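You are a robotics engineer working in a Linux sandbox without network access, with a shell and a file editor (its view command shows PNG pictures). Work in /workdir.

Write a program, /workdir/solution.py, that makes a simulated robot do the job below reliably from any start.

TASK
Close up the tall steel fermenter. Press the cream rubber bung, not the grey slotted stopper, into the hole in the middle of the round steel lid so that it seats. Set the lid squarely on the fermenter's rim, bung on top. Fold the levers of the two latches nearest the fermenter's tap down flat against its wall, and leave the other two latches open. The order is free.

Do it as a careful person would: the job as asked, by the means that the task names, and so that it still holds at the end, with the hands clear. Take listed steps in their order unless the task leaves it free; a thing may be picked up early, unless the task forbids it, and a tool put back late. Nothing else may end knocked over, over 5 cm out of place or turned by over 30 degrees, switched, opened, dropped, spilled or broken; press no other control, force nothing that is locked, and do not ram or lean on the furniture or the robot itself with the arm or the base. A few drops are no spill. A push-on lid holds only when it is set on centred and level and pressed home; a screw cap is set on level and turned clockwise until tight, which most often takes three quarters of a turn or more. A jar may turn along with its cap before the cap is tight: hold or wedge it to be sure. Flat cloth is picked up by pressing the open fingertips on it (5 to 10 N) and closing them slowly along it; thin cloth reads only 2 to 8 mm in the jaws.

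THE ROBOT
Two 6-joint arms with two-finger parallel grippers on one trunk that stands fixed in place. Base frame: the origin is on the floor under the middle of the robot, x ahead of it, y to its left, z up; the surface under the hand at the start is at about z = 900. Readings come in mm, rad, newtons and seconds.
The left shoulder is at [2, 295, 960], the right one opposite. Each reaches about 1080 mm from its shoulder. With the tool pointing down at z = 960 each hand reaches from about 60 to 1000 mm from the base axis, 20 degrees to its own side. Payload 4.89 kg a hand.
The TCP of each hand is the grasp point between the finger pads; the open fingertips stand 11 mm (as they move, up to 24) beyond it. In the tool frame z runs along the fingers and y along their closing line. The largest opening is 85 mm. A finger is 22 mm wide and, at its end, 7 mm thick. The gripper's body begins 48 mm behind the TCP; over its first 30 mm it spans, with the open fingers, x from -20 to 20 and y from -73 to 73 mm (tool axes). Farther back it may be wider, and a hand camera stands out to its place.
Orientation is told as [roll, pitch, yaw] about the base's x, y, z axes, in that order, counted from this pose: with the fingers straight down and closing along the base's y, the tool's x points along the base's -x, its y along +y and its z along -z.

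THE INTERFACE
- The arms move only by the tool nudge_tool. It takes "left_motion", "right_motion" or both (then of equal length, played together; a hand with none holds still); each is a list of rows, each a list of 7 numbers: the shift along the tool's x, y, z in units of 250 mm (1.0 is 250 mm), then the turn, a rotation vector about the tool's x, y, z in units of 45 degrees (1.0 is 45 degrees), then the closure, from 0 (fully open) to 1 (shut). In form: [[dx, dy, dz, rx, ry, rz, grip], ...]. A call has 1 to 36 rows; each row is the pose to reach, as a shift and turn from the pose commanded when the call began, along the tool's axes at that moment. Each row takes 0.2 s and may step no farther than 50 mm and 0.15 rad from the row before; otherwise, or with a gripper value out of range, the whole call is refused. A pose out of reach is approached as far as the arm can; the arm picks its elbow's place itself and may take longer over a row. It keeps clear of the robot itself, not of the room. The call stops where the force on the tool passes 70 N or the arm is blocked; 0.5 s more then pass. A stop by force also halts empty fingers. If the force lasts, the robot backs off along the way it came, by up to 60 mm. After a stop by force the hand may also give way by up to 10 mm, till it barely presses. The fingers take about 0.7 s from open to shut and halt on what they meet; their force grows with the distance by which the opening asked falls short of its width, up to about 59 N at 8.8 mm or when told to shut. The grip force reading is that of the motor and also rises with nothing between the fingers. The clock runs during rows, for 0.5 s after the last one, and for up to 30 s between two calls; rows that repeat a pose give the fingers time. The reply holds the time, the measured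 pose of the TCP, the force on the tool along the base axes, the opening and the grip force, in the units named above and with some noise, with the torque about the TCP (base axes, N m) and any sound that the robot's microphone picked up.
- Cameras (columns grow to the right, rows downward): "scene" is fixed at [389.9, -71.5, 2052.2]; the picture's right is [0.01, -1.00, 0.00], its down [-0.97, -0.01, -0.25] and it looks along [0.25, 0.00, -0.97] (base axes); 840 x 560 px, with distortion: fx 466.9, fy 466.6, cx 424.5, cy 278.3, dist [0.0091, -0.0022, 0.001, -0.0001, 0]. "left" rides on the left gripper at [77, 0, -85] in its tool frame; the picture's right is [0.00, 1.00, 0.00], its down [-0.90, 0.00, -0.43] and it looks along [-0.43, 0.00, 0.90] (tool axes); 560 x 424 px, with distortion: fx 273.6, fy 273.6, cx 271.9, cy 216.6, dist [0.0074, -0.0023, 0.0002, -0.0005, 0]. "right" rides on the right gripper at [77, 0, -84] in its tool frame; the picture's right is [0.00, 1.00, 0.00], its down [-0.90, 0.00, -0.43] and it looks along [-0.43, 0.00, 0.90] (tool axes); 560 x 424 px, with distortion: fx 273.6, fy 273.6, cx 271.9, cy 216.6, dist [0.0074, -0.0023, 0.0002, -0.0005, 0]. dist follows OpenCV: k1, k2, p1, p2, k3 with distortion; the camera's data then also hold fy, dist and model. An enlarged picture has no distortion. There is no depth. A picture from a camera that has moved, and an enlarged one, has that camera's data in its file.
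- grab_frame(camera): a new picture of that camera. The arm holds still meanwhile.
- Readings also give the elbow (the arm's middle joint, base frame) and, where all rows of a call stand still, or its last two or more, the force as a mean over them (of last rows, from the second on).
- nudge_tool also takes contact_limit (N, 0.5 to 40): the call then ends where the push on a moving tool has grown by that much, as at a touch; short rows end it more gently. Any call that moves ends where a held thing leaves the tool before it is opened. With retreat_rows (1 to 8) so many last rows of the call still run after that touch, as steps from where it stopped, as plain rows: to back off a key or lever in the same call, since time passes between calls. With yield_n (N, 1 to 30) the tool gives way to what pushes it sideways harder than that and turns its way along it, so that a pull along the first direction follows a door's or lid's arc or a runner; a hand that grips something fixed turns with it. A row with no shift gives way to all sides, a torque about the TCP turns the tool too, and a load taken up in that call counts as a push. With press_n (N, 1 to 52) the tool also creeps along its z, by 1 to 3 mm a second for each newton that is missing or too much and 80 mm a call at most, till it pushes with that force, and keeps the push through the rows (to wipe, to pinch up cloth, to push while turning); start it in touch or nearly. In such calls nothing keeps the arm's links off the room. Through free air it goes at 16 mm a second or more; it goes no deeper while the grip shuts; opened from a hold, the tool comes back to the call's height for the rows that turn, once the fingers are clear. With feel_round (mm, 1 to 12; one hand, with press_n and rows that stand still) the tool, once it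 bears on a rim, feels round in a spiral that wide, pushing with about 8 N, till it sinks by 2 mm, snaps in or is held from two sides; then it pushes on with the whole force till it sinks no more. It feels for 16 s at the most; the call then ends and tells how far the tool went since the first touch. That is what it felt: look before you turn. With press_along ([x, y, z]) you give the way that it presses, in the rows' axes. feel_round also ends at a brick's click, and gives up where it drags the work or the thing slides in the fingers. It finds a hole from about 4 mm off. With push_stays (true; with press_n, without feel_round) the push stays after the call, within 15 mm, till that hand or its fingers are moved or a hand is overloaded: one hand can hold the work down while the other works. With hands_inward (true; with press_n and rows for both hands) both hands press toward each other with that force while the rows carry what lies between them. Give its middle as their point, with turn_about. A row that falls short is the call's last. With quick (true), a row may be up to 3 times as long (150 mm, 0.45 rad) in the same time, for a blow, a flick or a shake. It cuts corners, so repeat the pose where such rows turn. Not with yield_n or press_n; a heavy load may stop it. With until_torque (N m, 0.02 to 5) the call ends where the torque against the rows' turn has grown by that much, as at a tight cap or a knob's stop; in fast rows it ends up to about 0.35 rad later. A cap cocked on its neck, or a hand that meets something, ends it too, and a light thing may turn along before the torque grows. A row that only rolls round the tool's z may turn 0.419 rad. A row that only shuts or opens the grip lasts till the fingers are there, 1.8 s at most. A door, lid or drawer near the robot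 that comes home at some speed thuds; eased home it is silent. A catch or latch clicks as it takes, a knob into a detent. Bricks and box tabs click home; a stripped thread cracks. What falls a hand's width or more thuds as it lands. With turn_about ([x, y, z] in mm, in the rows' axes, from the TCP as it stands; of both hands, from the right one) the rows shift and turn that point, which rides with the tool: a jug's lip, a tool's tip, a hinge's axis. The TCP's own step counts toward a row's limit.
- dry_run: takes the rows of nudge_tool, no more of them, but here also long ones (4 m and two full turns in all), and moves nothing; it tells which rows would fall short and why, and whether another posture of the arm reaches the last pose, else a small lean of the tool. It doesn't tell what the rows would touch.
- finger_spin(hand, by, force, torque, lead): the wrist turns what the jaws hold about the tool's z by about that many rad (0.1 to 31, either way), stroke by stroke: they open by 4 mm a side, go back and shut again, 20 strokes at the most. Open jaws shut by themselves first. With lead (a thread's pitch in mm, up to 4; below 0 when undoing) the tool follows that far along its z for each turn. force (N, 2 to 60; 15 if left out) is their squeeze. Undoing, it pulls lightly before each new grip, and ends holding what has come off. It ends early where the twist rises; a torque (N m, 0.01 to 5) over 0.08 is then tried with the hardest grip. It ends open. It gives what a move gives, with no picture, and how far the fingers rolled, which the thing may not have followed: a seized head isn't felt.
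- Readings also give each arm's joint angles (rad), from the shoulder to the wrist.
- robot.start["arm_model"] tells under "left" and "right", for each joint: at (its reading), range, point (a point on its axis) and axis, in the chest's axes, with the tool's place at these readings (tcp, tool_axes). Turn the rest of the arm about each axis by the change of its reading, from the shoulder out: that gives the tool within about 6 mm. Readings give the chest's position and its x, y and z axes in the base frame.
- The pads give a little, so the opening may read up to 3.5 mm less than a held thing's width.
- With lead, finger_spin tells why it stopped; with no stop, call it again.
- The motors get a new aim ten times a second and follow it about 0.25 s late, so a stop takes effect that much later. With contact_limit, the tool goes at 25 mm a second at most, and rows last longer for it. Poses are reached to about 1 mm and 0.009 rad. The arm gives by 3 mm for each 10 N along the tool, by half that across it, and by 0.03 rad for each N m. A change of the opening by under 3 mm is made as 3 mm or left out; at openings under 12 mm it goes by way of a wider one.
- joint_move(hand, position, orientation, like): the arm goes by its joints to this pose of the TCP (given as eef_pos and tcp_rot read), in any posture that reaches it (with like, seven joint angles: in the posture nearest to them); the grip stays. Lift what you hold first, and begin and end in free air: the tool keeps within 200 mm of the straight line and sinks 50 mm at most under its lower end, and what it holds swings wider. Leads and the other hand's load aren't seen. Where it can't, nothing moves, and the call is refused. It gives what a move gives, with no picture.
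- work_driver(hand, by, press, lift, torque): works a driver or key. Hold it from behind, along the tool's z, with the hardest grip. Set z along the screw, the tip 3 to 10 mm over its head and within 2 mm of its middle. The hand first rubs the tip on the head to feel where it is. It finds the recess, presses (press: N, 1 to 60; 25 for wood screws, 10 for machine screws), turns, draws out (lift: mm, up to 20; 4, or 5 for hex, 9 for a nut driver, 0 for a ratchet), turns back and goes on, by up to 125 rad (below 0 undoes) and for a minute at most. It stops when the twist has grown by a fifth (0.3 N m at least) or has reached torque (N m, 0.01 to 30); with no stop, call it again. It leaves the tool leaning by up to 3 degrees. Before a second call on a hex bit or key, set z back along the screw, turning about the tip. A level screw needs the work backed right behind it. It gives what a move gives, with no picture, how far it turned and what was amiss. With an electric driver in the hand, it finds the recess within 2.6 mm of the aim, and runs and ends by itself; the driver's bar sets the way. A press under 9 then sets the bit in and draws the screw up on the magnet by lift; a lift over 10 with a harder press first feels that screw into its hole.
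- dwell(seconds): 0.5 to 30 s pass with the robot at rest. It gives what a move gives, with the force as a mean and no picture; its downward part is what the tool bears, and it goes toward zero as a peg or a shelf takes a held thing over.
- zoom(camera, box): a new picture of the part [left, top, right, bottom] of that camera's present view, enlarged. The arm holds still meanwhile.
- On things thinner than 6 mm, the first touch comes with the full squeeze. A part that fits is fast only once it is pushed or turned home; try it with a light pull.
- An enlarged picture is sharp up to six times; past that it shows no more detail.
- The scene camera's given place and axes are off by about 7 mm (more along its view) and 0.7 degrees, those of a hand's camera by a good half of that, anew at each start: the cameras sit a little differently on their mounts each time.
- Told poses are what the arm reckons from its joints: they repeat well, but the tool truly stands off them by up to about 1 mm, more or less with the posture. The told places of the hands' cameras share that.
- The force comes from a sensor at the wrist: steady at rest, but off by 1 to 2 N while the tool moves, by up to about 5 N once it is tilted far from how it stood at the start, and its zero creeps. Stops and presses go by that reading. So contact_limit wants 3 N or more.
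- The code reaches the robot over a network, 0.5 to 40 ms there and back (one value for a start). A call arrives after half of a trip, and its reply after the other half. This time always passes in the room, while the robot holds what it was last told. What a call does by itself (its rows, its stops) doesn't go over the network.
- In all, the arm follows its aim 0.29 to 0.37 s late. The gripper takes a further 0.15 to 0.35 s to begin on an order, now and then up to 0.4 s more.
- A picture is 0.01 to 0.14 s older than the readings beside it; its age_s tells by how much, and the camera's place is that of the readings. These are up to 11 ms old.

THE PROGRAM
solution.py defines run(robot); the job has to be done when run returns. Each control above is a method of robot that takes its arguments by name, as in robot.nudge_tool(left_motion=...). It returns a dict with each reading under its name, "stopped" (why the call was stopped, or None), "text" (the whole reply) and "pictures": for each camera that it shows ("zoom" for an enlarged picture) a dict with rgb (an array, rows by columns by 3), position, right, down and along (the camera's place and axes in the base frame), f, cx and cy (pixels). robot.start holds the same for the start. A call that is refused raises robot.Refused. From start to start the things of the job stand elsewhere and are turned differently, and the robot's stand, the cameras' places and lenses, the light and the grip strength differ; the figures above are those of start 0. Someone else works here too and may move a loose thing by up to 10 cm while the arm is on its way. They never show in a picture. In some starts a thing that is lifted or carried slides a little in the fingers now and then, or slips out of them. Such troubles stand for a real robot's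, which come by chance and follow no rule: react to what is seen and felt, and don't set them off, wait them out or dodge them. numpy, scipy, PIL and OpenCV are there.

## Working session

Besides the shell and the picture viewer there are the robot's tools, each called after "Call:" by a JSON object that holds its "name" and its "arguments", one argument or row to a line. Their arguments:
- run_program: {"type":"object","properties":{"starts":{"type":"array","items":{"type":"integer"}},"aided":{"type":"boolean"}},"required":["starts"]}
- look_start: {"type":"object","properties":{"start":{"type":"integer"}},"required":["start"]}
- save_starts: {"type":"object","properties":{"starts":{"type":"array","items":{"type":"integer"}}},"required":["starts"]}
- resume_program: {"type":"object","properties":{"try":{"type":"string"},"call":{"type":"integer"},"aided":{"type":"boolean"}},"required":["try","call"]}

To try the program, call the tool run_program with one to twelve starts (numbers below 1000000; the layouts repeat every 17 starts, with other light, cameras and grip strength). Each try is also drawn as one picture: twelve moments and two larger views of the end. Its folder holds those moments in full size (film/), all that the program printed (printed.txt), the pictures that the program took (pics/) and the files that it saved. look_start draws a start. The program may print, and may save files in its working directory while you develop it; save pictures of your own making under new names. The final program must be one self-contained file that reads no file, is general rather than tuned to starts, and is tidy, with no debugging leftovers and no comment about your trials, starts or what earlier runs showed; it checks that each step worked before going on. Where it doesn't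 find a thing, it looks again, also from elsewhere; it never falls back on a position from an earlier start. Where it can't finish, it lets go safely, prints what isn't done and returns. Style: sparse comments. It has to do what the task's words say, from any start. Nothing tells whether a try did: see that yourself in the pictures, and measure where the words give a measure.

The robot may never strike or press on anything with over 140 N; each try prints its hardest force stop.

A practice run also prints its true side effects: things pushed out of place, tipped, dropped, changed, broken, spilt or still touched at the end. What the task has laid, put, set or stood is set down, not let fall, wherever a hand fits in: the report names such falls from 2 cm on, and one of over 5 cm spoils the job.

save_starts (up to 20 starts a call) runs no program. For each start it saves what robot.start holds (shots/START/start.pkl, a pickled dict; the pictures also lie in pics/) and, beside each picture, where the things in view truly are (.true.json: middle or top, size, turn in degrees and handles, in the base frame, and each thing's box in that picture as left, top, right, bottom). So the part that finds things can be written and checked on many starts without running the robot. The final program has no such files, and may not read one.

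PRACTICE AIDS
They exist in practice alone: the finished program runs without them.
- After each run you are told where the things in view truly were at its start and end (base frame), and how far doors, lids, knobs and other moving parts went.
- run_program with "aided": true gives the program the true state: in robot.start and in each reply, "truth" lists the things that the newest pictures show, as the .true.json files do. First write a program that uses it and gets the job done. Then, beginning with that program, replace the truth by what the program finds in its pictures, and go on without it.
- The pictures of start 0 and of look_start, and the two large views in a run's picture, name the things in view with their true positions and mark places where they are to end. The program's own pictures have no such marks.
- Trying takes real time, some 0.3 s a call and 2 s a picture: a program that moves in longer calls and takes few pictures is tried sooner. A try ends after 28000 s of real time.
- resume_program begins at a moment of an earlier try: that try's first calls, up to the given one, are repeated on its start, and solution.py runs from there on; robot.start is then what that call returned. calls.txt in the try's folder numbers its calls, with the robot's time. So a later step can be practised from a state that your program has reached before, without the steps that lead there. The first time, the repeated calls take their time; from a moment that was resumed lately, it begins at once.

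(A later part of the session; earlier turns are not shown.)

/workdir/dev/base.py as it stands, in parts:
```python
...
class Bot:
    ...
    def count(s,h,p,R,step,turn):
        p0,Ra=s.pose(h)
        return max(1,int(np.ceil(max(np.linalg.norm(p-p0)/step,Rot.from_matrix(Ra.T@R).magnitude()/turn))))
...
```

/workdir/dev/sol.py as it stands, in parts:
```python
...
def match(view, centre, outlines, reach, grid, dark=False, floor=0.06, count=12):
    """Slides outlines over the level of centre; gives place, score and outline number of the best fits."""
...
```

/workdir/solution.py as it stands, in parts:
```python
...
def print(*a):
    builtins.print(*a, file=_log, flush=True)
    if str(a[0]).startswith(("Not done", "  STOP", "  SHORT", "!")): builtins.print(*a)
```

```bash
cd /workdir/runs; python3 - <<'E'
import glob,re,collections,numpy as np
S=collections.defaultdict(list);ins=[]
for f in sorted(glob.glob('01[6-9]*/log.txt')+glob.glob('02*/log.txt')):
    T=open(f).read();ins.append(T.count('inserted'))
    for l in T.splitlines():
        m=re.match(r'     hole (\d+) \(\(\[.*?\] (\S+) \d+\)\) \((.*)\)',l)
        if m:S['hole'+m[1]].append((float(m[2]),float(m[3] or 0)))
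        m=re.match(r'     bung (\d+) \(\((\S+) \[(.*?)\] \d+\)\) \((.*)\)',l)
        if m and not(m[1] in('130','115') and float(m[3].split()[2])>1200):S['bung'+m[1]].append((float(m[2]),float(m[4] or 0)))
        m=re.match(r'     rim \(\(\[.*?\] (\S+) \d+\)\) \((.*)\)',l)
        if m:S['rim'].append((float(m[1]),float(m[2])))
        m=re.match(r'     cream (\S+) (\S+)',l)
        if m:S['cream'].append((float(m[1]),float(m[2])))
        m=re.match(r'  OFFSET (\w+) .*\] (\S+) \d',l)
        if m:S[m[1]].append((float(m[2]),0))
for k,v in S.items():
    v=np.array(v);print(k,len(v),'best',np.sort(v[:,0])[:5].round(2),np.median(v[:,0]).round(2),'second',np.sort(v[:,1])[-4:].round(2))
print(ins)
E
```

```text
rim 43 best [0.79 0.8  0.81 0.81 0.82] 0.84 second [0.55 0.56 0.6  0.6 ]
hole600 23 best [0.88 0.88 0.88 0.89 0.9 ] 0.91 second [0.66 0.66 0.72 0.73]
bung600 23 best [0.76 0.78 0.79 0.79 0.8 ] 0.84 second [0.68 0.68 0.68 0.69]
cream 279 best [-0.92 -0.81 -0.53 -0.48 -0.44] 0.1 second [0.98 0.99 1.01 1.04]
hole130 160 best [0.8  0.81 0.81 0.81 0.82] 0.9 second [0.39 0.39 0.39 0.4 ]
hole4 160 best [0.79 0.79 0.79 0.8  0.8 ] 0.88 second [0.08 0.08 0.09 0.09]
bung130 196 best [0.9  0.9  0.9  0.9  0.91] 0.95 second [0.36 0.36 0.37 0.37]
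bung4 240 best [0.73 0.73 0.76 0.76 0.76] 0.94 second [0.35 0.36 0.37 0.37]
bung15 44 best [0.77 0.78 0.8  0.81 0.81] 0.86 second [0.29 0.29 0.3  0.31]
rim_outline 12 best [0.81 0.84 0.85 0.85 0.85] 0.86 second [0. 0. 0. 0.]
lid_outline 92 best [0.53 0.55 0.55 0.57 0.65] 0.73 second [0. 0. 0. 0.]
[1, 1, 1, 1, 1, 1, 1, 1, 1, 1, 1, 1, 1, 1, 1, 1, 0, 1, 1, 1, 1, 1, 1]
```

```bash
cd /workdir/dev; cat build.sh; wc -l sol.py; sed -n 1,420p sol.py
```

```text
#!/bin/bash
# build.sh d [mischief] [stop] : debugging build (prints go to log.txt);  build.sh f : final build
cd /workdir/dev
if [ "$1" = d ]; then
  { sed "s/^MISCHIEF = 0/MISCHIEF = ${2:-0}/" sol.py; cat <<'PY'


import builtins
_log = open("log.txt", "w")
def print(*a):
    builtins.print(*a, file=_log, flush=True)
    if str(a[0]).startswith(("Not done", "  STOP", "  SHORT", "!")): builtins.print(*a)
PY
  [ -n "$3" ] && echo "Job.set_lid = Job.close_latches = lambda self: None"
  } > ../solution.py
else grep -v '#D$' sol.py > ../solution.py; fi
python3 -m py_compile ../solution.py && rm -rf ../__pycache__
1075 sol.py
"""Closes the fermenter: seats the bung in the lid, sets the lid on the rim, folds the two latches by the tap."""
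from functools import lru_cache

import cv2
import numpy as np
from scipy.optimize import least_squares, minimize
from scipy.spatial.transform import Rotation as Rot
np.set_printoptions(precision=1, suppress=True, linewidth=200)  #D
MISCHIEF = 0  #D
def fmt(x):  #D
    if isinstance(x, (list, tuple)): return "(" + " ".join(map(fmt, x)) + ")"  #D
    return f"{x:.3g}" if isinstance(x, (float, np.floating)) else str(x)  #D
def note(*a): print("    ", *map(fmt, a))  #D

UP = np.array([0.0, 0.0, 1.0])
FLAT = np.array([1.0, 1.0, 0.0])

# Sizes of the things, in mm.
BENCH = np.array([650.0, 0.0, 900.0])
BUNG_HEIGHT, WIDE_RADIUS, NARROW_RADIUS, BORE_RADIUS = 25.0, 17.7, 15.3, 4.2
LID_HEIGHT, LID_RADIUS, LID_OVERLAP = 31.0, 135.3, 6.0
HOLE_HEIGHT, HOLE_RADIUS, RESTING_HEIGHT, SEATED_HEIGHT = 29.2, 16.5, 43.8, 42.6
RIM_HEIGHT, PIVOT_RADIUS, PIVOT_DEPTH = 317.0, 136.5, 34.0

# Openings of the jaws, and places in the tool frame.
READY, LIGHT_GRIP = 60.0, 31.0
BUNG_IN_HAND = np.array([0.0, 0.0, 12.0])
SHUT_TIP = np.array([0.0, 0.0, 24.0])
UPPER_CORNER = np.array([-11.0, 0.0, 24.0])
LOWER_CORNER = np.array([6.0, 0.0, 18.0])
LID_TILT, LATCH_TILT = 50.0, 45.0
LIFT_DISTANCE, LID_CLEARANCE = 360.0, 42.0

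# Views that fix a hand camera's mount: turn, tilt and the mark's place in the tool frame.
MOUNT_VIEWS = [(0, 0, (0, 0, 280)), (-55, 0, (0, 0, 140)), (-20, 0, (30, 95, 140)),
               (20, 0, (30, -95, 140)), (55, 0, (0, 0, 140)), (0, 40, (90, 0, 140))]


class Trouble(Exception):
    """The job cannot go on."""


class Mishap(Exception):
    """A try at placing the lid has to be begun again."""


def radial(degrees):
    angle = np.radians(degrees)
    return np.stack([np.cos(angle), np.sin(angle), np.zeros_like(angle)], -1)


def azimuth(vector):
    return float(np.degrees(np.arctan2(vector[1], vector[0])))


def angle_between(a, b):
    return np.abs((a - b + 180) % 360 - 180)


def apart(a, b):
    return float(np.linalg.norm((a - b) * FLAT))


def unit(vector):
    return vector / (np.linalg.norm(vector, axis=-1, keepdims=True) + 1e-9)


def directions(count):
    """Unit vectors spread evenly over the sphere."""
    z = np.linspace(1, -1, count)[:, None]
    return radial(137.508 * np.arange(count)) * np.sqrt(1 - z ** 2) + z * UP


def at_height(point, z):
    return point * FLAT + z * UP


def tool(heading=0.0, tilt=0.0):
    """Tool axes with the fingers leaning by tilt from straight down toward heading."""
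    return Rot.from_euler("yz", [-tilt, heading], degrees=True).as_matrix() @ np.diag([-1.0, 1.0, -1.0])


class View:
    """A picture with its camera; mount is a correction (shift, turn) in the camera's own axes."""

    def __init__(self, pic, mount=None):
        mount = np.zeros(6) if mount is None else mount
        axes = np.array([pic["right"], pic["down"], pic["along"]], float).T
        self.pic, self.blurred = pic, {}
        self.size = np.array(pic["rgb"].shape[1::-1])
        self.origin = np.asarray(pic["position"], float) + axes @ mount[:3]
        self.axes = axes @ Rot.from_rotvec(mount[3:]).as_matrix()
        self.focal = np.array([pic["f"], pic.get("fy") or pic["f"]])
        self.middle = np.array([pic["cx"], pic["cy"]])
        self.dist = np.zeros(5) if pic.get("dist") is None else np.asarray(pic["dist"], float)

    def project(self, points):
        c = (np.asarray(points, float) - self.origin) @ self.axes
        depth = np.maximum(c[..., 2], 1e-3)
        x, y = np.clip(c[..., 0] / depth, -2, 2), np.clip(c[..., 1] / depth, -2, 2)
        k1, k2, p1, p2, k3 = self.dist
        r2 = x * x + y * y
        gain = 1 + r2 * (k1 + r2 * (k2 + r2 * k3))
        bent = np.stack([x * gain + 2 * p1 * x * y + p2 * (r2 + 2 * x * x),
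                         y * gain + 2 * p2 * x * y + p1 * (r2 + 2 * y * y)], -1)
        return bent * self.focal + self.middle

    def light(self, blur=0.7):
        """The picture's log brightness, blurred by about so many pixels."""
        blur = max(round(blur, 1), 0.7)
        if blur not in self.blurred:
            self.blurred[blur] = cv2.GaussianBlur(np.log(np.float32(self.pic["rgb"]).mean(-1) + 25), (0, 0), blur)
        return self.blurred[blur]

    def sample(self, image, points):
        uv = np.float32(self.project(points))
        return cv2.remap(image, uv[..., 0], uv[..., 1], cv2.INTER_LINEAR, borderMode=cv2.BORDER_REPLICATE)

    def holds(self, points):
        uv = self.project(points)
        return np.all((uv > 2) & (uv < self.size - 3), -1)

    def pixel_size(self, point):
        return max(float((point - self.origin) @ self.axes[:, 2]), 50.0) / self.focal[0]

    def on_level(self, points, z):
        rays = points - self.origin
        return self.origin + rays * (z - self.origin[2]) / rays[..., 2:]

    def box(self, point, times):
        half = self.size / (2 * times)
        middle = np.clip(self.project(point), half, self.size - half)
        return [int(v) for v in (*(middle - half), *(middle + half))]


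# An outline is a pair of arrays: points of a thing's edges and their level normals.

def circle(radius, z=0.0, start=0.0, end=360.0, count=48):
    normals = radial(np.linspace(start, end, count, endpoint=False))
    return radius * normals + z * UP, normals


def curve(points):
    return points, unit(np.cross(UP, np.gradient(points, axis=0)))


def stroke(a, b, count=12):
    return curve(np.linspace(a, b, count))


def scaled(outline, scales):
    return [(outline[0] * scale, outline[1]) for scale in scales]


def join(*outlines):
    return tuple(np.concatenate(part) for part in zip(*outlines))


def both_sides(outline):
    return join(outline, tuple(part * [1, -1, 1] for part in outline))


# Fittings as seen from the rim's centre when they point along x.
LEVER_TIP = join(both_sides(stroke((166, 8.3, -24.7), (178, 8.3, -21.5), 6)),
                 stroke((179.3, -6, -21), (179.3, 6, -21), 8))
OPEN_LEVER = join(LEVER_TIP, both_sides(stroke((146, 8.3, -30), (164, 8.3, -25.2), 8)))
TAP_HANDLE = join(stroke((141, -28, -197), (141, -82, -197)), stroke((154, -28, -197), (154, -82, -197)))
TAP_BODY = both_sides(join(stroke((135, 10.5, -212), (165, 10.5, -212)), stroke((170, 6.5, -215), (192, 6.5, -222))))


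def rim_outline(away):
    return join(circle(129.5, -1, away - 110, away + 110, 150), circle(125.7, -1, away + 70, away + 290, 150))


def lid_outline(away):
    """The lid's edge, counted from its foot."""
    return join(circle(LID_RADIUS, 7.8, away - 90, away + 90, 150), circle(LID_RADIUS, 0, away + 90, away + 270, 150))


def bung_outline(view, centre, axis):
    """The edges that a camera sees of a bung whose narrow end points along axis."""
    eye = view.origin - centre
    u = unit(eye - (eye @ axis) * axis)
    v = np.cross(axis, u)
    taper = (WIDE_RADIUS - NARROW_RADIUS) / BUNG_HEIGHT
    side = np.arccos(np.clip((HOLE_RADIUS - taper * (eye @ axis)) / max(eye @ u, 1e-6), -1, 1))

    def arc(end, radius, span, count):
        angles = np.linspace(-span, span, count)[:, None]
        return end * BUNG_HEIGHT / 2 * axis + radius * (np.cos(angles) * u + np.sin(angles) * v)

    edges, tips = [], []
    for end, radius in ((-1, WIDE_RADIUS), (1, NARROW_RADIUS)):
        if end * (eye @ axis) > BUNG_HEIGHT / 2:
            edges += [arc(end, radius, 3.05, 36), arc(end, BORE_RADIUS, 2.9, 12)]
        elif side > 0.3:
            edges.append(arc(end, radius, 0.95 * side, 18))
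        tips.append(arc(end, radius, side, 2))
    if abs(unit(eye) @ axis) < 0.95:
        edges += [np.linspace(a, b, 10)[1:-1] for a, b in zip(*tips)]
    return join(*(curve(view.on_level(centre + edge, centre[2]) - centre) for edge in edges))


def edge_strength(along, across, floor):
    """-1 to 1: how clearly the brightness changes along an edge's normal rather than across it."""
    return along / np.sqrt(along ** 2 + 2 * across ** 2 + floor ** 2)


def match(view, centre, outlines, reach, grid, dark=False, floor=0.06, count=12):
    """Slides outlines over the level of centre; gives place, score and outline number of the best fits."""
    flats = [(view.on_level(centre + points, centre[2]) - centre)[:, :2] for points, _ in outlines]
    span = int(np.ceil(reach / grid))
    size = 2 * span + 1
    half = span + int(max(np.abs(flat).max() for flat in flats) / grid) + 4
    steps = np.arange(-half, half + 1) * grid
    plane = centre + np.stack(np.broadcast_arrays(steps[:, None], steps[None, :], 0.0), -1)
    pixel = view.pixel_size(centre)
    seen = view.holds(plane) * max(pixel, grid) / grid
    gx, gy = (np.float32(g * seen) for g in np.gradient(view.sample(view.light(0.8 * grid / pixel), plane)))

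    @lru_cache(maxsize=None)
    def strengths(direction):
        nx, ny, _ = radial(direction).tolist()
        strength = edge_strength(gx * nx + gy * ny, gx * ny - gy * nx, floor)
        return strength if dark else np.abs(strength)

    best, which = np.full((size, size), -1.0, np.float32), np.zeros((size, size), int)
    for number, (flat, (_, normals)) in enumerate(zip(flats, outlines)):
        bins = np.rint(np.degrees(np.arctan2(normals[:, 1], normals[:, 0])) / 7.5) * 7.5 % (360 if dark else 180)
        corners = np.rint(flat / grid).astype(int) + half - span
        score = sum(strengths(b)[i:i + size, j:j + size] for (i, j), b in zip(corners, bins)) / len(flat)
        which[score > best] = number
        best = np.maximum(best, score)
    padded = np.pad(best, 1, mode="edge")
    peaks = np.argwhere(best >= cv2.dilate(best, np.ones((9, 9))))
    fits = []
    for i, j in peaks[np.argsort(-best[tuple(peaks.T)])[:count]]:
        di, dj = (0.5 * (high - low) / max(2 * mid - low - high, 1e-6)
                  for low, mid, high in (padded[i:i + 3, j + 1], padded[i + 1, j:j + 3]))
        fits.append((centre + grid * np.array([i - span + di, j - span + dj, 0]), float(best[i, j]), which[i, j]))
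    return fits


def edge_score(view, points, normals, step, floor=0.06):
    """Mean edge strength along each row of points, judged over step mm."""
    light = view.light(0.7 * step / view.pixel_size(points[0, 0]))
    along, across = ((view.sample(light, points + step * way) - view.sample(light, points - step * way)) / 2
                     for way in (normals, np.cross(UP, normals)))
    return np.abs(edge_strength(along, across, floor)).mean(-1)


def turned(points, azimuths):
    return points @ Rot.from_euler("z", -np.reshape(azimuths, (-1, 1)), degrees=True).as_matrix()


def match_around(view, centre, outline, azimuths):
    """Scores an outline at each of these turns about the upright through centre."""
    points, normals = (turned(part, azimuths) for part in outline)
    return edge_score(view, centre + points, normals, view.pixel_size(centre))


def grid_for(view, centre, reach):
    return max(0.6 * view.pixel_size(centre), reach / 500, 0.25)


# Each finder gives places on the level of centre, likeliest first.

def find_hole(view, centre, reach):
    fine = reach < 10
    outlines = scaled(circle(HOLE_RADIUS, count=64 if fine else 24),
                      np.arange(0.92, 1.09, 0.01) if fine else (0.97, 1.02))
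    fits = match(view, centre, outlines, reach, grid_for(view, centre, reach) * (1 if fine else 1.4), True, 0.15)
    note("hole", reach, fits[:1], [s for p, s, k in fits[1:2]])  #D
    return [place for place, score, _ in fits if score > 0.7]


def find_bung(view, centre, reach):
    """Finds the wide face of an upright bung."""
    fine = reach < 10
    grid = grid_for(view, centre, reach)
    bores = scaled(circle(BORE_RADIUS, count=48 if fine else 12), np.arange(0.9, 1.16, 0.05) if fine else (1.0,))
    tops = scaled(circle(WIDE_RADIUS), np.arange(0.94, 1.07, 0.01 if fine else 0.03))
    fits = []
    for bore, bore_score, _ in match(view, centre, bores, reach, grid, True, 0.15 if grid > 1 else 0.03):
        top, top_score, _ = match(view, bore, tops, 1.2, min(grid, 0.6), floor=0.02)[0]
        fits.append((bore_score * top_score, (bore + top) / 2))
        fits[-1] += (_,)  #D
    fits.sort(key=lambda fit: -fit[0])
    note("bung", reach, fits[:1], [f[0] for f in fits[1:2]])  #D
    return [fit[1] for fit in fits if fit[0] > 0.4]


def match_tumbled(view, centre, reach):
    """Places on the level of centre where a pale bung may lie, any way up, each with its score and axis."""
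    axes = directions(300)
    outlines = [bung_outline(view, centre, axis) for axis in axes]
    fits = match(view, centre, outlines, reach, max(reach / 250, 0.7), floor=0.02, count=400)
    light, face = view.light(), circle(9, count=12)[0][None]
    dim = np.median(light) - 0.3
    return [(place, score, axes[number]) for place, score, number in fits
            if score > 0.55 and np.median(view.sample(light, place + face)) > dim]


def change(before, after, place):
    """How much the brightness of a bung-sized spot differs between two views from the same camera."""
    spot = place + np.stack([circle(radius, count=16)[0] for radius in (6, 12, 18)])
    old, new = (view.sample(view.light(3 / view.pixel_size(place)), spot) for view in (before, after))
    return float(np.abs(new - old).mean())


def fit_bung(views, centre):
    """Middle, axis and score of the bung near centre that best explains all the views."""
    def cost(x, step):
        outlines = [bung_outline(view, x[:3], unit(x[3:])) for view in views]
        return -np.mean([edge_score(view, x[:3] + points[None], normals[None], step, 0.02)
                         for view, (points, normals) in zip(views, outlines)])

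    def refine(x, step):
        simplex = np.vstack([x, x + 1.5 * step * np.eye(6)])
        return minimize(cost, x, (step,), "Nelder-Mead", options=dict(initial_simplex=simplex, maxfev=200)).x

    guesses = [min((np.r_[view.on_level(place, centre[2] + rise), 20 * axis] for rise in range(-14, 22, 2)),
                   key=lambda x: cost(x, 1.5))
               for view in views for place, _, axis in match_tumbled(view, centre, 30)[:3]]
    if not guesses:
        return centre, -UP, 0.0
    guesses.sort(key=lambda x: cost(x, 1.5))
    guesses = guesses[:2] + [np.r_[guesses[0][:3], 20 * UP]]
    fits = [refine(refine(np.r_[x[:3], sign * x[3:]], 1.2), 0.5) for x in guesses for sign in (1, -1)]
    best = refine(min(fits, key=lambda x: cost(x, 0.5)), 0.5)
    note("fit", [(x[:3], 100 * unit(x[3:]), -cost(x, 0.5)) for x in fits])  #D
    return best[:3], unit(best[3:]), -cost(best, 0.5)


def is_cream(view, place):
    """Tells the bung's plain pale face from a grey or slotted one."""
    light = view.light()
    face = view.sample(light, place + np.stack([circle(radius)[0] for radius in (8, 10, 12)])).mean(0)
    bench = view.sample(light, place + circle(40)[0][None])
    slot = np.max((np.roll(face, 5) + np.roll(face, -5)) / 2 - face)
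    note("cream", np.median(face) - np.median(bench), slot)  #D
    return np.median(face) > np.median(bench) - 0.12 and slot < 0.25


def find_free_bung(view, centre, reach):
    return [place for place in find_bung(view, centre, reach) if is_cream(view, place)]


def find_rim(view, centre, reach):
    fits = match(view, centre, scaled(circle(128, count=72), (0.98, 1.0, 1.02)), reach, 3)
    note("rim", fits[:1], [s for p, s, k in fits[1:2]])  #D
    return [place for place, score, _ in fits if score > 0.6]


def find_latches(view, rim):
    """The azimuths of the four open latches, those nearest the tap first; None if they aren't clear to see."""
    turns = np.arange(0, 360, 0.25)
    levers = match_around(view, rim, OPEN_LEVER, turns).reshape(4, -1).mean(0)
    handle = turned(np.concatenate([stroke((x, -32, -197), (x, -80, -197))[0] for x in (144, 151)]), turns)
    taps = np.zeros(len(turns))
    for centre in rim + np.outer((-8, -4, 0, 4, 8), UP):
        darkness = np.median(view.light()) - np.median(view.sample(view.light(), centre + handle), 1)
        edges = match_around(view, centre, TAP_HANDLE, turns) * match_around(view, centre, TAP_BODY, turns)
        taps = np.maximum(taps, edges * np.clip(2 * darkness, 0, 1))
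    print("  FITTINGS levers", levers.max().round(2), turns[levers.argmax()], "tap", turns[taps.argmax()], taps.max().round(2), taps[angle_between(turns, turns[taps.argmax()]) > 25].max().round(2))  #D
    if levers.max() < 0.35 or taps.max() < 0.2:
        return None
    return sorted(turns[levers.argmax()] + 90 * np.arange(4), key=lambda a: angle_between(a, turns[taps.argmax()]))


class Link:
    """The robot, with its latest readings and all it has heard."""

    def __init__(self, robot):
        self.robot, self.reply, self.sounds = robot, robot.start, []

    def call(self, name, **arguments):
        self.reply = getattr(self.robot, name)(**arguments)
        self.sounds += [line for line in self.reply["text"].splitlines() if line.startswith("heard")]
        if self.reply["stopped"] and "as much as was asked" not in self.reply["stopped"]: print("  STOP", self.reply["time"], self.reply["stopped"])  #D
        for line in self.reply["text"].splitlines():  #D
            if line.startswith("heard"): print("  ", self.reply["time"], line)  #D
        return self.reply["stopped"]

    def heard(self, sound):
        return any(sound in line for line in self.sounds)

    def picture(self, camera, mount=None):
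        reply = self.robot.grab_frame(camera=camera)  #D
        self.truth(reply)  #D
        return View(reply["pictures"][camera], mount)  #D
        return View(self.robot.grab_frame(camera=camera)["pictures"][camera], mount)

    def enlarged(self, camera, box, mount=None):
        reply = self.robot.zoom(camera=camera, box=box)  #D
        self.truth(reply)  #D
        return View(reply["pictures"]["zoom"], mount)  #D
        return View(self.robot.zoom(camera=camera, box=box)["pictures"]["zoom"], mount)

    def truth(self, reply):  #D
        seen = self.__dict__.setdefault("seen", {})  #D
        for t in reply.get("truth", []):  #D
            if t["name"] in ("drilled bung", "fermenter lid", "fermenter rim"):  #D
                state = (t.get("centre", t.get("top")), t.get("tilt"), t.get("foot_top_z"))  #D
                if seen.get(t["name"]) != state: print("      TRUE", self.reply["time"], t["name"], *state)  #D
                seen[t["name"]] = state  #D
  #D

class Arm:
    def __init__(self, link, name):
        start = link.robot.start
        self.link, self.name = link, name
        self.side = 1 if name == "left" else -1
        self.base = np.add(start["arm_model"][name]["point"][0], start["chest position"])
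        self.home = np.array([300.0, 430.0 * self.side, 1300.0])
        self.grip = 1 - min(self.reading("width") / 85, 1.0)
        self.mount = None

    def reading(self, key):
        return np.array(self.link.reply[f"{self.name}_{key}"], float)
```

```bash
cd /workdir/dev; sed -n 420,760p sol.py
```

```text
        return np.array(self.link.reply[f"{self.name}_{key}"], float)

    @property
    def position(self):
        return self.reading("eef_pos")

    @property
    def axes(self):
        return Rot.from_euler("xyz", self.reading("tcp_rot")).as_matrix() @ tool()

    @property
    def holding(self):
        """Whether the bung is between the fingers."""
        return self.reading("grip_force") > 1.5 and 27 < self.reading("width") < 39

    def bearing(self, point):
        return azimuth(point - self.base)

    def sideways(self, tilt):
        """Tool axes with the wrist leaning out to the arm's own side; the camera is underneath if tilt > 0."""
        return tool(-90 * self.side * np.sign(tilt), tilt)

    def follow(self, poses, **options):
        """Runs through the poses in one call; returns why it stopped early, if it did."""
        origin, frame = self.position, self.axes
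        rows = [[*map(float, (position - origin) @ frame / 250),
                 *map(float, Rot.from_matrix(frame.T @ axes).as_rotvec() / (np.pi / 4)), float(self.grip)]
                for position, axes in poses]
        return self.link.call("nudge_tool", **{f"{self.name}_motion": rows}, **options)

    def go(self, position, axes=None, step=40.0, turn=0.12, **options):
        """Moves straight to a pose and settles there; returns why it stopped early, if it did."""
        axes = self.axes if axes is None else axes
        for _ in range(4):
            origin, frame = self.position, self.axes
            twist = Rot.from_matrix(frame.T @ axes).as_rotvec()
            count = int(max(np.linalg.norm(position - origin) / step, np.linalg.norm(twist) / turn)) + 1
            shares = np.minimum(np.arange(1, count + 3) / count, 1)[:36]
            stop = self.follow([(origin + (position - origin) * share,
                                 frame @ Rot.from_rotvec(twist * share).as_matrix()) for share in shares], **options)
            if stop or np.linalg.norm(self.position - position) < 5 and shares[-1] == 1:
                return stop
        print("  SHORT", self.name, position, self.position)  #D
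        return "out of reach"

    def lift(self, height, **options):
        return self.go(self.position + height * UP, **options)

    def lower_to_touch(self, position, axes, force=4.0):
        """Creeps down to position; tells whether it met something on the way."""
        return bool(self.go(position, axes, step=2.5, contact_limit=force))

    def jaws(self, opening):
        self.grip = 1 - opening / 85
        for _ in range(3):
            if not self.follow([(self.position, self.axes)] * 3):
                break

    def release(self, rise):
        self.jaws(READY)
        self.lift(rise)

    def steady_force(self):
        self.link.call("dwell", seconds=0.5)
        return self.reading("wrist_force")

    def park(self):
        if np.linalg.norm(self.position - self.home) > 10:
            if self.position[2] < self.home[2] - 200:
                self.go(at_height(self.position, self.home[2] - 180))
            self.go(self.home, tool())

    def sight(self, finder, guess, reach=130):
        """Finds a mark in the hand camera, first in the whole picture, then enlarged; gives place and view."""
        wide = self.link.picture(self.name, self.mount)
        for place in finder(wide, guess, reach)[:3]:
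            near = self.link.enlarged(self.name, wide.box(place, 4), self.mount)
            for exact in finder(near, place, 4)[:1]:
                return exact, near
        return None, None

    def show(self, tag):  #D
        r = self.reading  #D
        print(f"  {tag} t={self.link.reply['time']}", self.name, r("eef_pos"), np.degrees(r("tcp_rot")), "F", r("wrist_force"), "T", 100 * r("torque"), "w", r("width"), "g", r("grip_force"))  #D
  #D

class Job:
    def __init__(self, robot):
        self.link = Link(robot)
        self.left, self.right = Arm(self.link, "left"), Arm(self.link, "right")
        self.table = BENCH[2]
        self.lid = self.bung = self.spot = self.before = None
        self.rim = self.seen_rim = self.latches = None

    def park(self):
        self.left.park()
        self.right.park()

    def let_go(self):
        for arm in (self.left, self.right):
            if arm.holding:
                arm.lower_to_touch(at_height(arm.position, self.table + 20), arm.axes, 7)
                arm.release(60)
        self.park()

    def use(self, arm):
        (self.right if arm is self.left else self.left).park()
        return arm

    def arm_for(self, point):
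        return self.use(self.left if point[1] > 0 else self.right)

    def keep_off(self, position, distance=300.0):
        """The nearest place that is at least this far from the fermenter's axis."""
        return position + max(distance - apart(position, self.rim), 0) * radial(azimuth(position - self.rim))

    def in_front(self, place):
        """Whether a place lies between the robot and the fermenter, with room for a hand."""
        return (self.rim - place) @ unit(self.rim * FLAT) > 235 and place[0] > 220 and abs(place[1]) < 550

    # Looking

    def scene(self, centre, width):
        """An enlarged scene picture that shows at least this many mm around centre."""
        wide = self.link.picture("scene")
        return self.link.enlarged("scene", wide.box(centre, wide.size[1] * wide.pixel_size(centre) / width))

    def overviews(self):
        """Views of the bench: from the scene camera, then from the hands."""
        self.park()
        yield self.link.picture("scene")
        for arm in (self.left, self.right):
            self.use(arm)
            for y in (0, 250 * arm.side):
                arm.go(np.array([420, y, self.table + 480]), tool(0, 5))
                yield self.link.picture(arm.name, arm.mount)
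        self.park()
        yield self.link.picture("scene")

    def search(self, finder, height, what):
        for view in self.overviews():
            for place in finder(view, at_height(BENCH, self.table + height), 600):
                if finder is find_rim or self.in_front(place):
                    return place
        raise Trouble(f"{what} was not found")

    def fix_mount(self, arm, finder, guess):
        """Sights one mark from several sides and solves for the camera's mount and the mark's place."""
        sights = []
        for turn, tilt, where in MOUNT_VIEWS:
            axes = tool(arm.bearing(guess) + turn, tilt)
            arm.go(self.keep_off(guess - axes @ where), axes)
            place, view = arm.sight(finder, guess)
            if place is not None:
                sights.append((view.pic, view.project(place)))
                guess = place
            elif not sights:
                return None

        def misses(x):
            views = [(View(pic, x[:6]), uv) for pic, uv in sights]
            return np.concatenate([(view.project(x[6:]) - uv) * view.pixel_size(x[6:]) / 0.3 for view, uv in views]
                                  + [x[:3] / [4, 4, 8], x[3:6] / 0.008])

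        fit = least_squares(misses, np.r_[np.zeros(6), guess], x_scale=[1] * 3 + [0.002] * 3 + [1] * 3)
        print("  MOUNT", arm.name, len(sights), fit.x[:3], np.degrees(fit.x[3:6]), "mark", fit.x[6:], "res", np.abs(fit.fun).max().round(2))  #D
        if len(sights) >= 5 and np.abs(fit.fun).max() < 4:
            arm.mount = fit.x[:6]
            return fit.x[6:]
        return guess

    def prepare(self, arm, finder, height, guess, what):
        """Makes sure that the arm's camera is fixed; returns the mark's place."""
        for _ in range(4):
            if arm.mount is not None:
                return guess
            place = self.fix_mount(arm, finder, guess)
            guess = self.search(finder, height, what) if place is None else place
        raise Trouble(f"{what} could not be measured")

    def hover(self, arm, finder, height, guess):
        """Brings the open hand just above a mark; returns its exact place, or None if it isn't there."""
        arm.jaws(READY)
        guess = at_height(guess, self.table + height)
        clearance = 65 if apart(arm.position, guess) < 20 else 170
        for _ in range(6):
            arm.go(self.keep_off(guess + clearance * UP, 260), tool())
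            place, _ = arm.sight(finder, guess)
            if place is None and clearance > 100:
                return None
            if place is not None and clearance < 100 and apart(place, guess) < 15:
                return place
            clearance, guess = (170, guess) if place is None else (65, place)
        return None

    # The bung

    def free_spot(self):
        """A place on the bench where the bung can be put down."""
        away = radial(azimuth(self.spot - self.lid))
        return at_height(self.spot + max(LID_RADIUS + 50 - apart(self.spot, self.lid), 0) * away, self.table)

    def put_down(self, arm, axes, middle):
        """Sets the held bung, whose middle is at this place in the tool frame, on the bench."""
        target = self.free_spot() - axes @ middle
        clear = max(arm.position[2], target[2] + LID_HEIGHT + 25)
        if not (arm.go(at_height(arm.position, clear), step=15)
                or arm.go(at_height(target, clear), tool(), step=20, turn=0.1)
                or arm.go(at_height(target, clear), axes, turn=0.1)):
            arm.lower_to_touch(target + 9 * UP, axes, 3)
        arm.show("put down")  #D
        self.link.picture(arm.name)  #D
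        self.bung = arm.position + arm.axes @ middle
        arm.release(70)
        arm.go(arm.position, tool())

    def stray_places(self):
        """Where a bung that has got away may be, likeliest first."""
        last = at_height(self.bung, self.table + BUNG_HEIGHT)
        if self.bung[2] < self.table + 50:
            yield last
        self.park()
        view = self.scene(last, 600)
        fits = [fit for fit in match_tumbled(view, last, 280) if self.in_front(fit[0])]
        fits.sort(key=lambda fit: -fit[1] - 0.3 * np.tanh(change(self.before, view, fit[0]) / 0.1))
        note("changed", [(p, s, change(self.before, view, p)) for p, s, k in fits[:4]])  #D
        yield from [fit[0] for fit in fits[:5]] + [last]
        for view in self.overviews():
            yield from [fit[0] for fit in match_tumbled(view, last, 350) if self.in_front(fit[0])][:2]

    def study_bung(self, arm, place):
        """The middle and axis of the bung near this place, seen from four sides; None if it isn't there."""
        self.use(arm)
        for _ in range(2):
            views = []
            for heading, aside in ((0, 0), (-75, -40), (75, -40), (0, 25)):
                axes = tool(heading)
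                arm.go(self.keep_off(place - axes @ [aside, 0, 150], 280), axes)
                box = self.link.picture(arm.name, arm.mount).box(place, 3)
                views.append(self.link.enlarged(arm.name, box, arm.mount))
            middle, axis, score = fit_bung(views, place)
            print("  STUDY", place, middle, axis * 100, np.degrees(np.arccos(-axis[2])).round(), round(score, 2))  #D
            if score < 0.68 or not 9 < middle[2] - self.table < 50:
                return None
            if apart(middle, place) < 28:
                return middle, axis
            place = at_height(middle, place[2])
        return None

    def right_bung(self, arm, middle, axis):
        """Takes a tumbled bung and puts it down upright, or on its side if it stood on its head."""
        lean = np.degrees(np.arccos(np.clip(-axis[2], -1, 1)))
        way = azimuth(axis) if lean > 5 else 0.0
        if lean > 135:
            take, leave = arm.sideways(-50), arm.sideways(40)
        elif angle_between(way, arm.bearing(middle)) < 100:
            take, leave = tool(way), arm.sideways(-min(lean, 60))
        else:
            take, leave = tool(way + 180), arm.sideways(min(lean, 45))
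        target = middle - take @ [0, 0, 15]
        arm.go(target + 100 * UP, tool())
        arm.go(target + 50 * UP, take)
        if arm.go(target, take, step=5, contact_limit=4):
            arm.lift(6)
        held = (middle - arm.position) @ arm.axes
        arm.jaws(LIGHT_GRIP - 1)
        arm.show("tumbled gripped")  #D
        self.link.picture(arm.name)  #D
        if arm.holding:
            self.put_down(arm, leave, held)
        else:
            arm.release(70)

    def recover_bung(self, arm):
        """Gets a stray bung to stand upright; tells whether it sits in the hole."""
        for _ in range(8):
            arm.release(30)
            pose = next(filter(None, (self.study_bung(arm, place) for place in self.stray_places())), None)
            if pose is None:
                raise Trouble("the bung was lost")
            self.bung, axis = pose
            height = self.bung[2] + BUNG_HEIGHT / 2 - self.table
            if axis[2] < -0.96 and abs(height - BUNG_HEIGHT) < 3:
                return False
            if axis[2] < -0.98 and abs(height - RESTING_HEIGHT) < 3 and apart(self.bung, self.lid) < 10:
                return True
            self.right_bung(arm, self.bung, axis)
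        raise Trouble("the bung would not stand upright")

    def pick_bung(self, arm):
        top = self.hover(arm, find_free_bung, BUNG_HEIGHT, self.bung)
        if top is None:
            return False
        self.bung = top
        if not arm.go(top - tool() @ BUNG_IN_HAND, tool(), step=10, contact_limit=6):
            arm.jaws(LIGHT_GRIP)
            arm.show("bung gripped")  #D
            if arm.holding:
                return True
        arm.release(60)
        return False

    def held_bung(self, arm):
        """The place of the held bung's top in the tool frame."""
        place, _ = arm.sight(find_bung, arm.position + arm.axes @ BUNG_IN_HAND, 15)
        print("  held", None if place is None else (place - arm.position) @ arm.axes)  #D
        return None if place is None else (place - arm.position) @ arm.axes

    def carry_to_hole(self, arm, carry):
        """Brings the held bung to where the hand camera has the hole in clear view; tells whether it sees it."""
        for offset in ([45, 0, 0], [45, 0, 0], [-20, 0, 50], [45, 0, 0], [45, 0, 0]):
            if arm.go(at_height(self.lid, carry) + offset, tool(), step=20) or not arm.holding:
                return False
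            hole, _ = arm.sight(find_hole, self.lid)
            if hole is not None:
                moved, self.lid = apart(hole, self.lid), hole
                if moved < 15 and offset[2] == 0:
                    return True
        return False

    def insert_bung(self, arm):
        carry = self.table + LID_HEIGHT + BUNG_HEIGHT + BUNG_IN_HAND[2] + 8
        arm.go(at_height(arm.position, carry), tool(), step=15)
        arm.show("bung lifted")  #D
        self.mischief(arm)  #D
        for aside in ((0, 0, 0), (1.2, 0, 0), (-1.2, 0, 0), (0, 1.2, 0), (0, -1.2, 0)):
            held = self.held_bung(arm) if arm.holding and self.carry_to_hole(arm, carry) else None
            arm.show("bung carried")  #D
            if held is None:
                break
            seat = at_height(self.lid, self.table + RESTING_HEIGHT) + aside - tool() @ held
            if arm.go(at_height(seat, carry - 1), tool(), step=15) or arm.go(at_height(seat, carry - 3), tool()):
                break
            arm.show("above hole")  #D
            self.held_bung(arm)  #D
            arm.lower_to_touch(seat - 1.5 * UP, tool(), 3)
            arm.show(f"inserted {seat}")  #D
            if arm.position[2] < seat[2] + 5 and arm.holding:
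                arm.release(45)
                self.bung = self.lid
                return True
```

```bash
cd /workdir/dev; sed -n 760,1075p sol.py
```

```text
                return True
            arm.go(at_height(arm.position, carry), tool())
        self.bung = arm.position
        if arm.holding:
            self.put_down(arm, tool(), BUNG_IN_HAND + BUNG_HEIGHT / 2 * UP)
            self.lid = self.search(find_hole, HOLE_HEIGHT, "the lid")
        return False

    def mischief(self, arm):  #D
        if MISCHIEF not in (1, 2, 5) or getattr(self, "dropped", 0): return  #D
        self.dropped = 1  #D
        rng = np.random.default_rng(int(abs(arm.mount.sum()) * 1e6))  #D
        spot = self.lid + rng.uniform(20, 220) * radial(azimuth(self.spot - self.lid) + rng.uniform(-40, 40))  #D
        arm.go(at_height(spot, arm.position[2] + 5 + 15 * (MISCHIEF > 1)), arm.sideways(rng.uniform(-70, -45)) if MISCHIEF > 1 else tool(rng.uniform(-90, 90)))  #D
        arm.jaws(READY); arm.lift(30); arm.go(arm.position, tool())  #D
  #D
    def press_bung(self, arm):
        """Presses the bung in the hole home with shut fingers; tells whether it was there to be pressed."""
        for heading in (0, -60 * arm.side):
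            top = self.hover(arm, find_bung, RESTING_HEIGHT, self.bung)
            if top is None:
                return False
            self.bung, axes = top, tool(heading)
            touch = top - axes @ SHUT_TIP
            arm.jaws(0)
            arm.go(touch + 8 * UP, axes, step=15, contact_limit=6)
            if not arm.lower_to_touch(touch - 5 * UP, axes) or arm.position[2] > touch[2] + 3:
                arm.show(f"bad touch {touch}")  #D
                arm.lift(40)
                return False
            arm.show(f"touch {touch}")  #D
            arm.follow([(arm.position, axes)] * 14, press_n=52)
            arm.show("pressed")  #D
            arm.go(touch + 30 * UP, axes)
            if self.link.heard("snap"):
                break
        return True

    def work_bung_in(self, arm, in_hole):
        self.link.sounds.clear()
        for _ in range(6):
            if (in_hole or self.pick_bung(arm) and self.insert_bung(arm)) and self.press_bung(arm):
                return
            in_hole = self.recover_bung(arm)
        raise Trouble("the bung did not go in")

    def seat_bung(self):
        self.rim = self.search(find_rim, RIM_HEIGHT, "the fermenter")
        self.lid = self.search(find_hole, HOLE_HEIGHT, "the lid")
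        self.spot = self.bung = self.search(find_free_bung, BUNG_HEIGHT, "the bung")
        self.before = self.scene((self.lid + self.spot) / 2, 700)
        arm = self.arm_for(self.bung)
        self.lid = self.prepare(arm, find_hole, HOLE_HEIGHT, self.lid, "the lid")
        self.table = self.lid[2] - HOLE_HEIGHT
        self.work_bung_in(arm, False)

    # The lid. The scene camera compares lid and rim in its own frame, in which the rim is at seen_rim.

    def fermenter_view(self):
        return self.scene(self.rim - 50 * UP, 540)

    def measure_fermenter(self):
        self.park()
        scales = np.arange(0.96, 1.041, 0.005)
        for width in (540, 480, 620):
            self.rim = self.search(find_rim, RIM_HEIGHT, "the fermenter")
            self.park()
            view = self.scene(self.rim - 50 * UP, width)
            outlines = scaled(rim_outline(azimuth(self.rim - view.origin)), scales)
            self.rim, score, number = match(view, self.rim, outlines, 25, 0.5)[0]
            self.seen_rim = view.origin + (self.rim - view.origin) / scales[number]
            self.latches = find_latches(view, self.seen_rim)
            print("  RIM", self.rim, round(score, 2), round(scales[number], 3), self.seen_rim, np.array(self.latches))  #D
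            if score > 0.6 and self.latches:
                return
        raise Trouble("the fermenter's rim, latches and tap could not be made out")

    def offset(self, outline, expected, reach=35):
        """How far a round thing is from where it is expected, counted from the rim; None if it isn't seen."""
        centre = self.seen_rim + expected
        for width in (440, 540):
            view = self.scene(centre, width + 2 * max(reach - 35, 0))
            outlines = scaled(outline(azimuth(centre - view.origin)), np.arange(0.99, 1.011, 0.005))
            place, score, number = match(view, centre, outlines, reach, 0.5)[0]
            print("  OFFSET", outline.__name__, expected, place - centre, round(score, 2), number)  #D
            if score > 0.5:
                return place - centre
        return None

    def bung_over_rim(self):
        """Place and line of sight of the bung, counted from where it should end; None if it isn't up there."""
        view = self.fermenter_view()
        centre = self.seen_rim + (SEATED_HEIGHT - LID_OVERLAP) * UP
        for place in find_bung(view, centre, 115):
            if apart(place, centre) < 115:
                return place - centre, (view.origin - place) / (view.origin - place)[2]
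        return None

    def bung_on_bench(self, arm):
        for _ in range(3):
            self.bung = self.prepare(arm, find_bung, SEATED_HEIGHT, self.bung, "the bung in the lid")
            top = self.hover(arm, find_bung, SEATED_HEIGHT, self.bung)
            if top is not None:
                self.bung = top
                return top
            self.bung = self.search(find_bung, SEATED_HEIGHT, "the bung in the lid")
        raise Trouble("the lid could not be measured")

    def grip_lid(self, arm, top, sight=UP):
        """Feels for the lid beside the bung, whose top lies on the line of sight, and lifts it a little by the
        bung. Gives the place of the lid's foot in the tool frame, or None if the lid hasn't come along."""
        axes = tool(arm.bearing(top) - 20 * arm.side * (top[2] < self.table + 100), LID_TILT)
        arm.jaws(READY)
        for _ in range(3):
            touch = top - (SEATED_HEIGHT - LID_HEIGHT - 4) * UP - axes @ LOWER_CORNER
            arm.go(touch + 50 * UP, axes)
            if not (arm.go(touch + 8 * UP, axes, step=10, contact_limit=4)
                    or arm.lower_to_touch(touch - 10 * UP, axes, 3)):
                break
            arm.show(f"lid touch {touch}")  #D
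            higher = arm.position[2] - touch[2]
            top = top + higher * sight
            if abs(higher) > 3:
                continue
            arm.go(at_height(touch, arm.position[2] + 4.2), axes)
            empty = arm.steady_force()
            arm.jaws(0)
            held = (top - SEATED_HEIGHT * UP - arm.position) @ arm.axes
            arm.show("lid gripped")  #D
            arm.lift(15, step=4)
            weight = (empty - arm.steady_force())[2]
            arm.show(f"lid lifted {weight:.1f}")  #D
            if arm.holding and weight > 2.2:
                return held
            if arm.holding:
                arm.lower_to_touch(arm.position - 16 * UP, axes)
            break
        arm.release(50)
        return None

    def carry_lid(self, arm, held, foot, axes, **options):
        if arm.go(foot - axes @ held, axes, **options) or not arm.holding:
            raise Mishap

    def aim_lid(self, arm, held):
        """Corrects the rim's place by where the held lid is seen; gives the size of the correction."""
        error = self.offset(lid_outline, arm.position + arm.axes @ held - self.rim)
        if error is None:
            raise Mishap
        self.rim = self.rim - error
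        return np.linalg.norm(error)

    def before_rim(self, foot):
        """The place beside the fermenter, on this foot's side, where the lid goes up and down."""
        return self.rim + LIFT_DISTANCE * radial(azimuth(foot - self.rim)) + LID_CLEARANCE * UP

    def raise_lid(self, arm, held):
        foot = arm.position + arm.axes @ held
        self.carry_lid(arm, held, self.keep_off(foot, LIFT_DISTANCE), arm.axes, step=15)
        self.carry_lid(arm, held, self.before_rim(foot), tool(arm.bearing(self.rim), LID_TILT), step=25, turn=0.08)
        arm.show("lid up")  #D
        self.lid_mischief(arm, 3)  #D
        moved = self.offset(rim_outline, 0 * UP)
        if moved is None or np.linalg.norm(moved) > 2:
            raise Mishap
        self.aim_lid(arm, held)

    def lower_lid(self, arm, held):
        axes = tool(arm.bearing(self.rim), LID_TILT)
        self.carry_lid(arm, held, at_height(arm.position + arm.axes @ held, self.rim[2] + LID_CLEARANCE), arm.axes)
        self.carry_lid(arm, held, self.rim + LID_CLEARANCE * UP, axes, step=25)
        arm.show("lid over")  #D
        self.lid_mischief(arm, 4)  #D
        self.aim_lid(arm, held)
        for _ in range(4):
            self.carry_lid(arm, held, self.rim + 8 * UP, axes, step=10)
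            if self.aim_lid(arm, held) > 4:
                continue
            self.carry_lid(arm, held, self.rim + 5 * UP, axes)
            arm.lower_to_touch(self.rim - (LID_OVERLAP + 10) * UP - axes @ held, axes, 7)
            arm.show(f"lid down {arm.position + arm.axes @ held - self.rim}")  #D
            self.aim_lid(arm, held)
            if not arm.holding or apart(arm.position + arm.axes @ held, self.rim) < 2:
                arm.release(45)
                return
        raise Mishap

    def put_lid_back(self, arm, held):
        foot = arm.position + arm.axes @ held
        aside = self.before_rim(foot if apart(foot, self.rim) > 200 else self.bung)
        if apart(foot, self.rim) < LIFT_DISTANCE - 20 and foot[2] > self.table + 100:
            arm.go(at_height(foot, aside[2]) - arm.axes @ held, step=10)
            arm.go(aside - arm.axes @ held, step=25)
        foot = at_height(arm.position + arm.axes @ held, self.table)
        if not arm.go(foot + 25 * UP - arm.axes @ held, step=20):
            arm.lower_to_touch(foot - 10 * UP - arm.axes @ held, arm.axes, 7)
        self.bung = foot
        arm.release(50)

    def lid_is_on(self):
        error = self.offset(lid_outline, -LID_OVERLAP * UP)
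        return error is not None and np.linalg.norm(error) < 3

    def set_lid(self):
        aloft = None
        for _ in range(6):
            if aloft is None:
                self.measure_fermenter()
                arm = self.arm_for(self.rim)
                held = self.grip_lid(arm, self.bung_on_bench(arm))
                if held is None:
                    self.lid = at_height(self.bung, self.table + HOLE_HEIGHT)
                    self.work_bung_in(arm, True)
                    continue
            else:
                held = self.grip_lid(arm, self.rim + (SEATED_HEIGHT - LID_OVERLAP) * UP + aloft[0], aloft[1])
            try:
                if aloft is None:
                    self.raise_lid(arm, held)
                if held is not None:
                    self.lower_lid(arm, held)
            except Mishap:
                print("! mishap", self.link.reply["time"], arm.holding)  #D
                if arm.holding:
                    self.put_lid_back(arm, held)
                else:
                    self.bung = arm.position
                    arm.release(45)
            self.park()
            aloft = self.bung_over_rim()
            print("  ALOFT", aloft)  #D
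            if aloft is not None and np.linalg.norm(aloft[0]) < 5 and self.lid_is_on():
                return
        raise Trouble("the lid would not sit on the rim")

    def lid_mischief(self, arm, kind):  #D
        if MISCHIEF not in (kind, kind + 2) or getattr(self, "lid_dropped", 0): return  #D
        self.lid_dropped = 1  #D
        rng = np.random.default_rng(int(abs(arm.mount.sum()) * 1e6))  #D
        if kind == 4: arm.go(arm.position + rng.uniform(8, 70) * radial(rng.uniform(120, 240)))  #D
        else: arm.lift(-rng.uniform(0, 250))  #D
        arm.jaws(READY)  #D
        raise Mishap  #D
  #D
    # The latches

    def fold(self, latch, inward):
        """Pushes a lever down along its arc with shut fingers; tells whether it clicked home."""
        out = radial(latch)
        arm = self.arm_for(out)
        axes = tool(latch - 180, LATCH_TILT)
        pivot = self.rim + (PIVOT_RADIUS - inward) * out - PIVOT_DEPTH * UP

        def at(angle):
            way = radial(angle) * (38 + 0.14 * max(angle, 0))
            return pivot + way[0] * out + way[1] * UP - axes @ UPPER_CORNER

        arm.grip = 1.0
        self.link.sounds.clear()
        log = []  #D
        if not (arm.go(at(38) + 50 * out + 30 * UP, axes) or arm.go(at(38), axes, step=10, contact_limit=6)):
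            free = arm.steady_force()
            for angle in (24, 10, -10, -30, -42, -52, -58, -63, -67, -71, -75, -79):
                self.link.sounds.clear()
                stop = arm.go(at(angle), axes, step=3)
                log.append((angle, float(round((arm.reading("wrist_force") - free) @ out, 1)), float(round((arm.reading("wrist_force") - free)[2], 1))))  #D
                if stop or angle < -45 and self.link.heard("click") or (arm.reading("wrist_force") - free) @ out > 6:
                    break
        print("  FOLD", latch, log)  #D
        clicked = self.link.heard("click")
        arm.go(arm.position + 50 * out, step=10)
        arm.lift(100)
        arm.park()
        return clicked

    def follow_fermenter(self):
        """Keeps up with the lidded fermenter if it has been shifted."""
        shift = self.offset(lid_outline, -LID_OVERLAP * UP, 110)
        if shift is None:
            raise Trouble("the lid is no longer seen on the fermenter")
        if np.linalg.norm(shift) > 4:
            self.rim, self.seen_rim = self.rim + shift, self.seen_rim + shift
            self.latches = find_latches(self.fermenter_view(), self.seen_rim) or self.latches

    def lever_showing(self, number):
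        return match_around(self.fermenter_view(), self.seen_rim, LEVER_TIP, self.latches)[number]

    def close_latch(self, number):
        showing = self.lever_showing(number)
        for inward in (0, 4, -2):
            self.follow_fermenter()
            clicked = self.fold(self.latches[number], inward)
            print("  LEVER", number, clicked, showing.round(2), self.lever_showing(number).round(2))  #D
            if clicked and self.lever_showing(number) < max(0.7 * showing, 0.35):
                return
        raise Trouble("a latch did not click shut")

    def close_latches(self):
        self.close_latch(0)
        self.close_latch(1)
        if not self.lid_is_on():
            print("The lid or the fermenter shifted while the latches were folded.")


def run(robot):
    job = Job(robot)
    steps = {"seating the bung": job.seat_bung, "setting the lid on": job.set_lid,
             "folding the latches": job.close_latches}
    try:
        for name in list(steps):
            steps[name]()
            del steps[name]
    except (Trouble, robot.Refused) as trouble:
        print(f"Not done: {', '.join(steps)} ({trouble}).")
        for camera in ("left", "right", "scene"): job.link.picture(camera)  #D
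        job.let_go()
```

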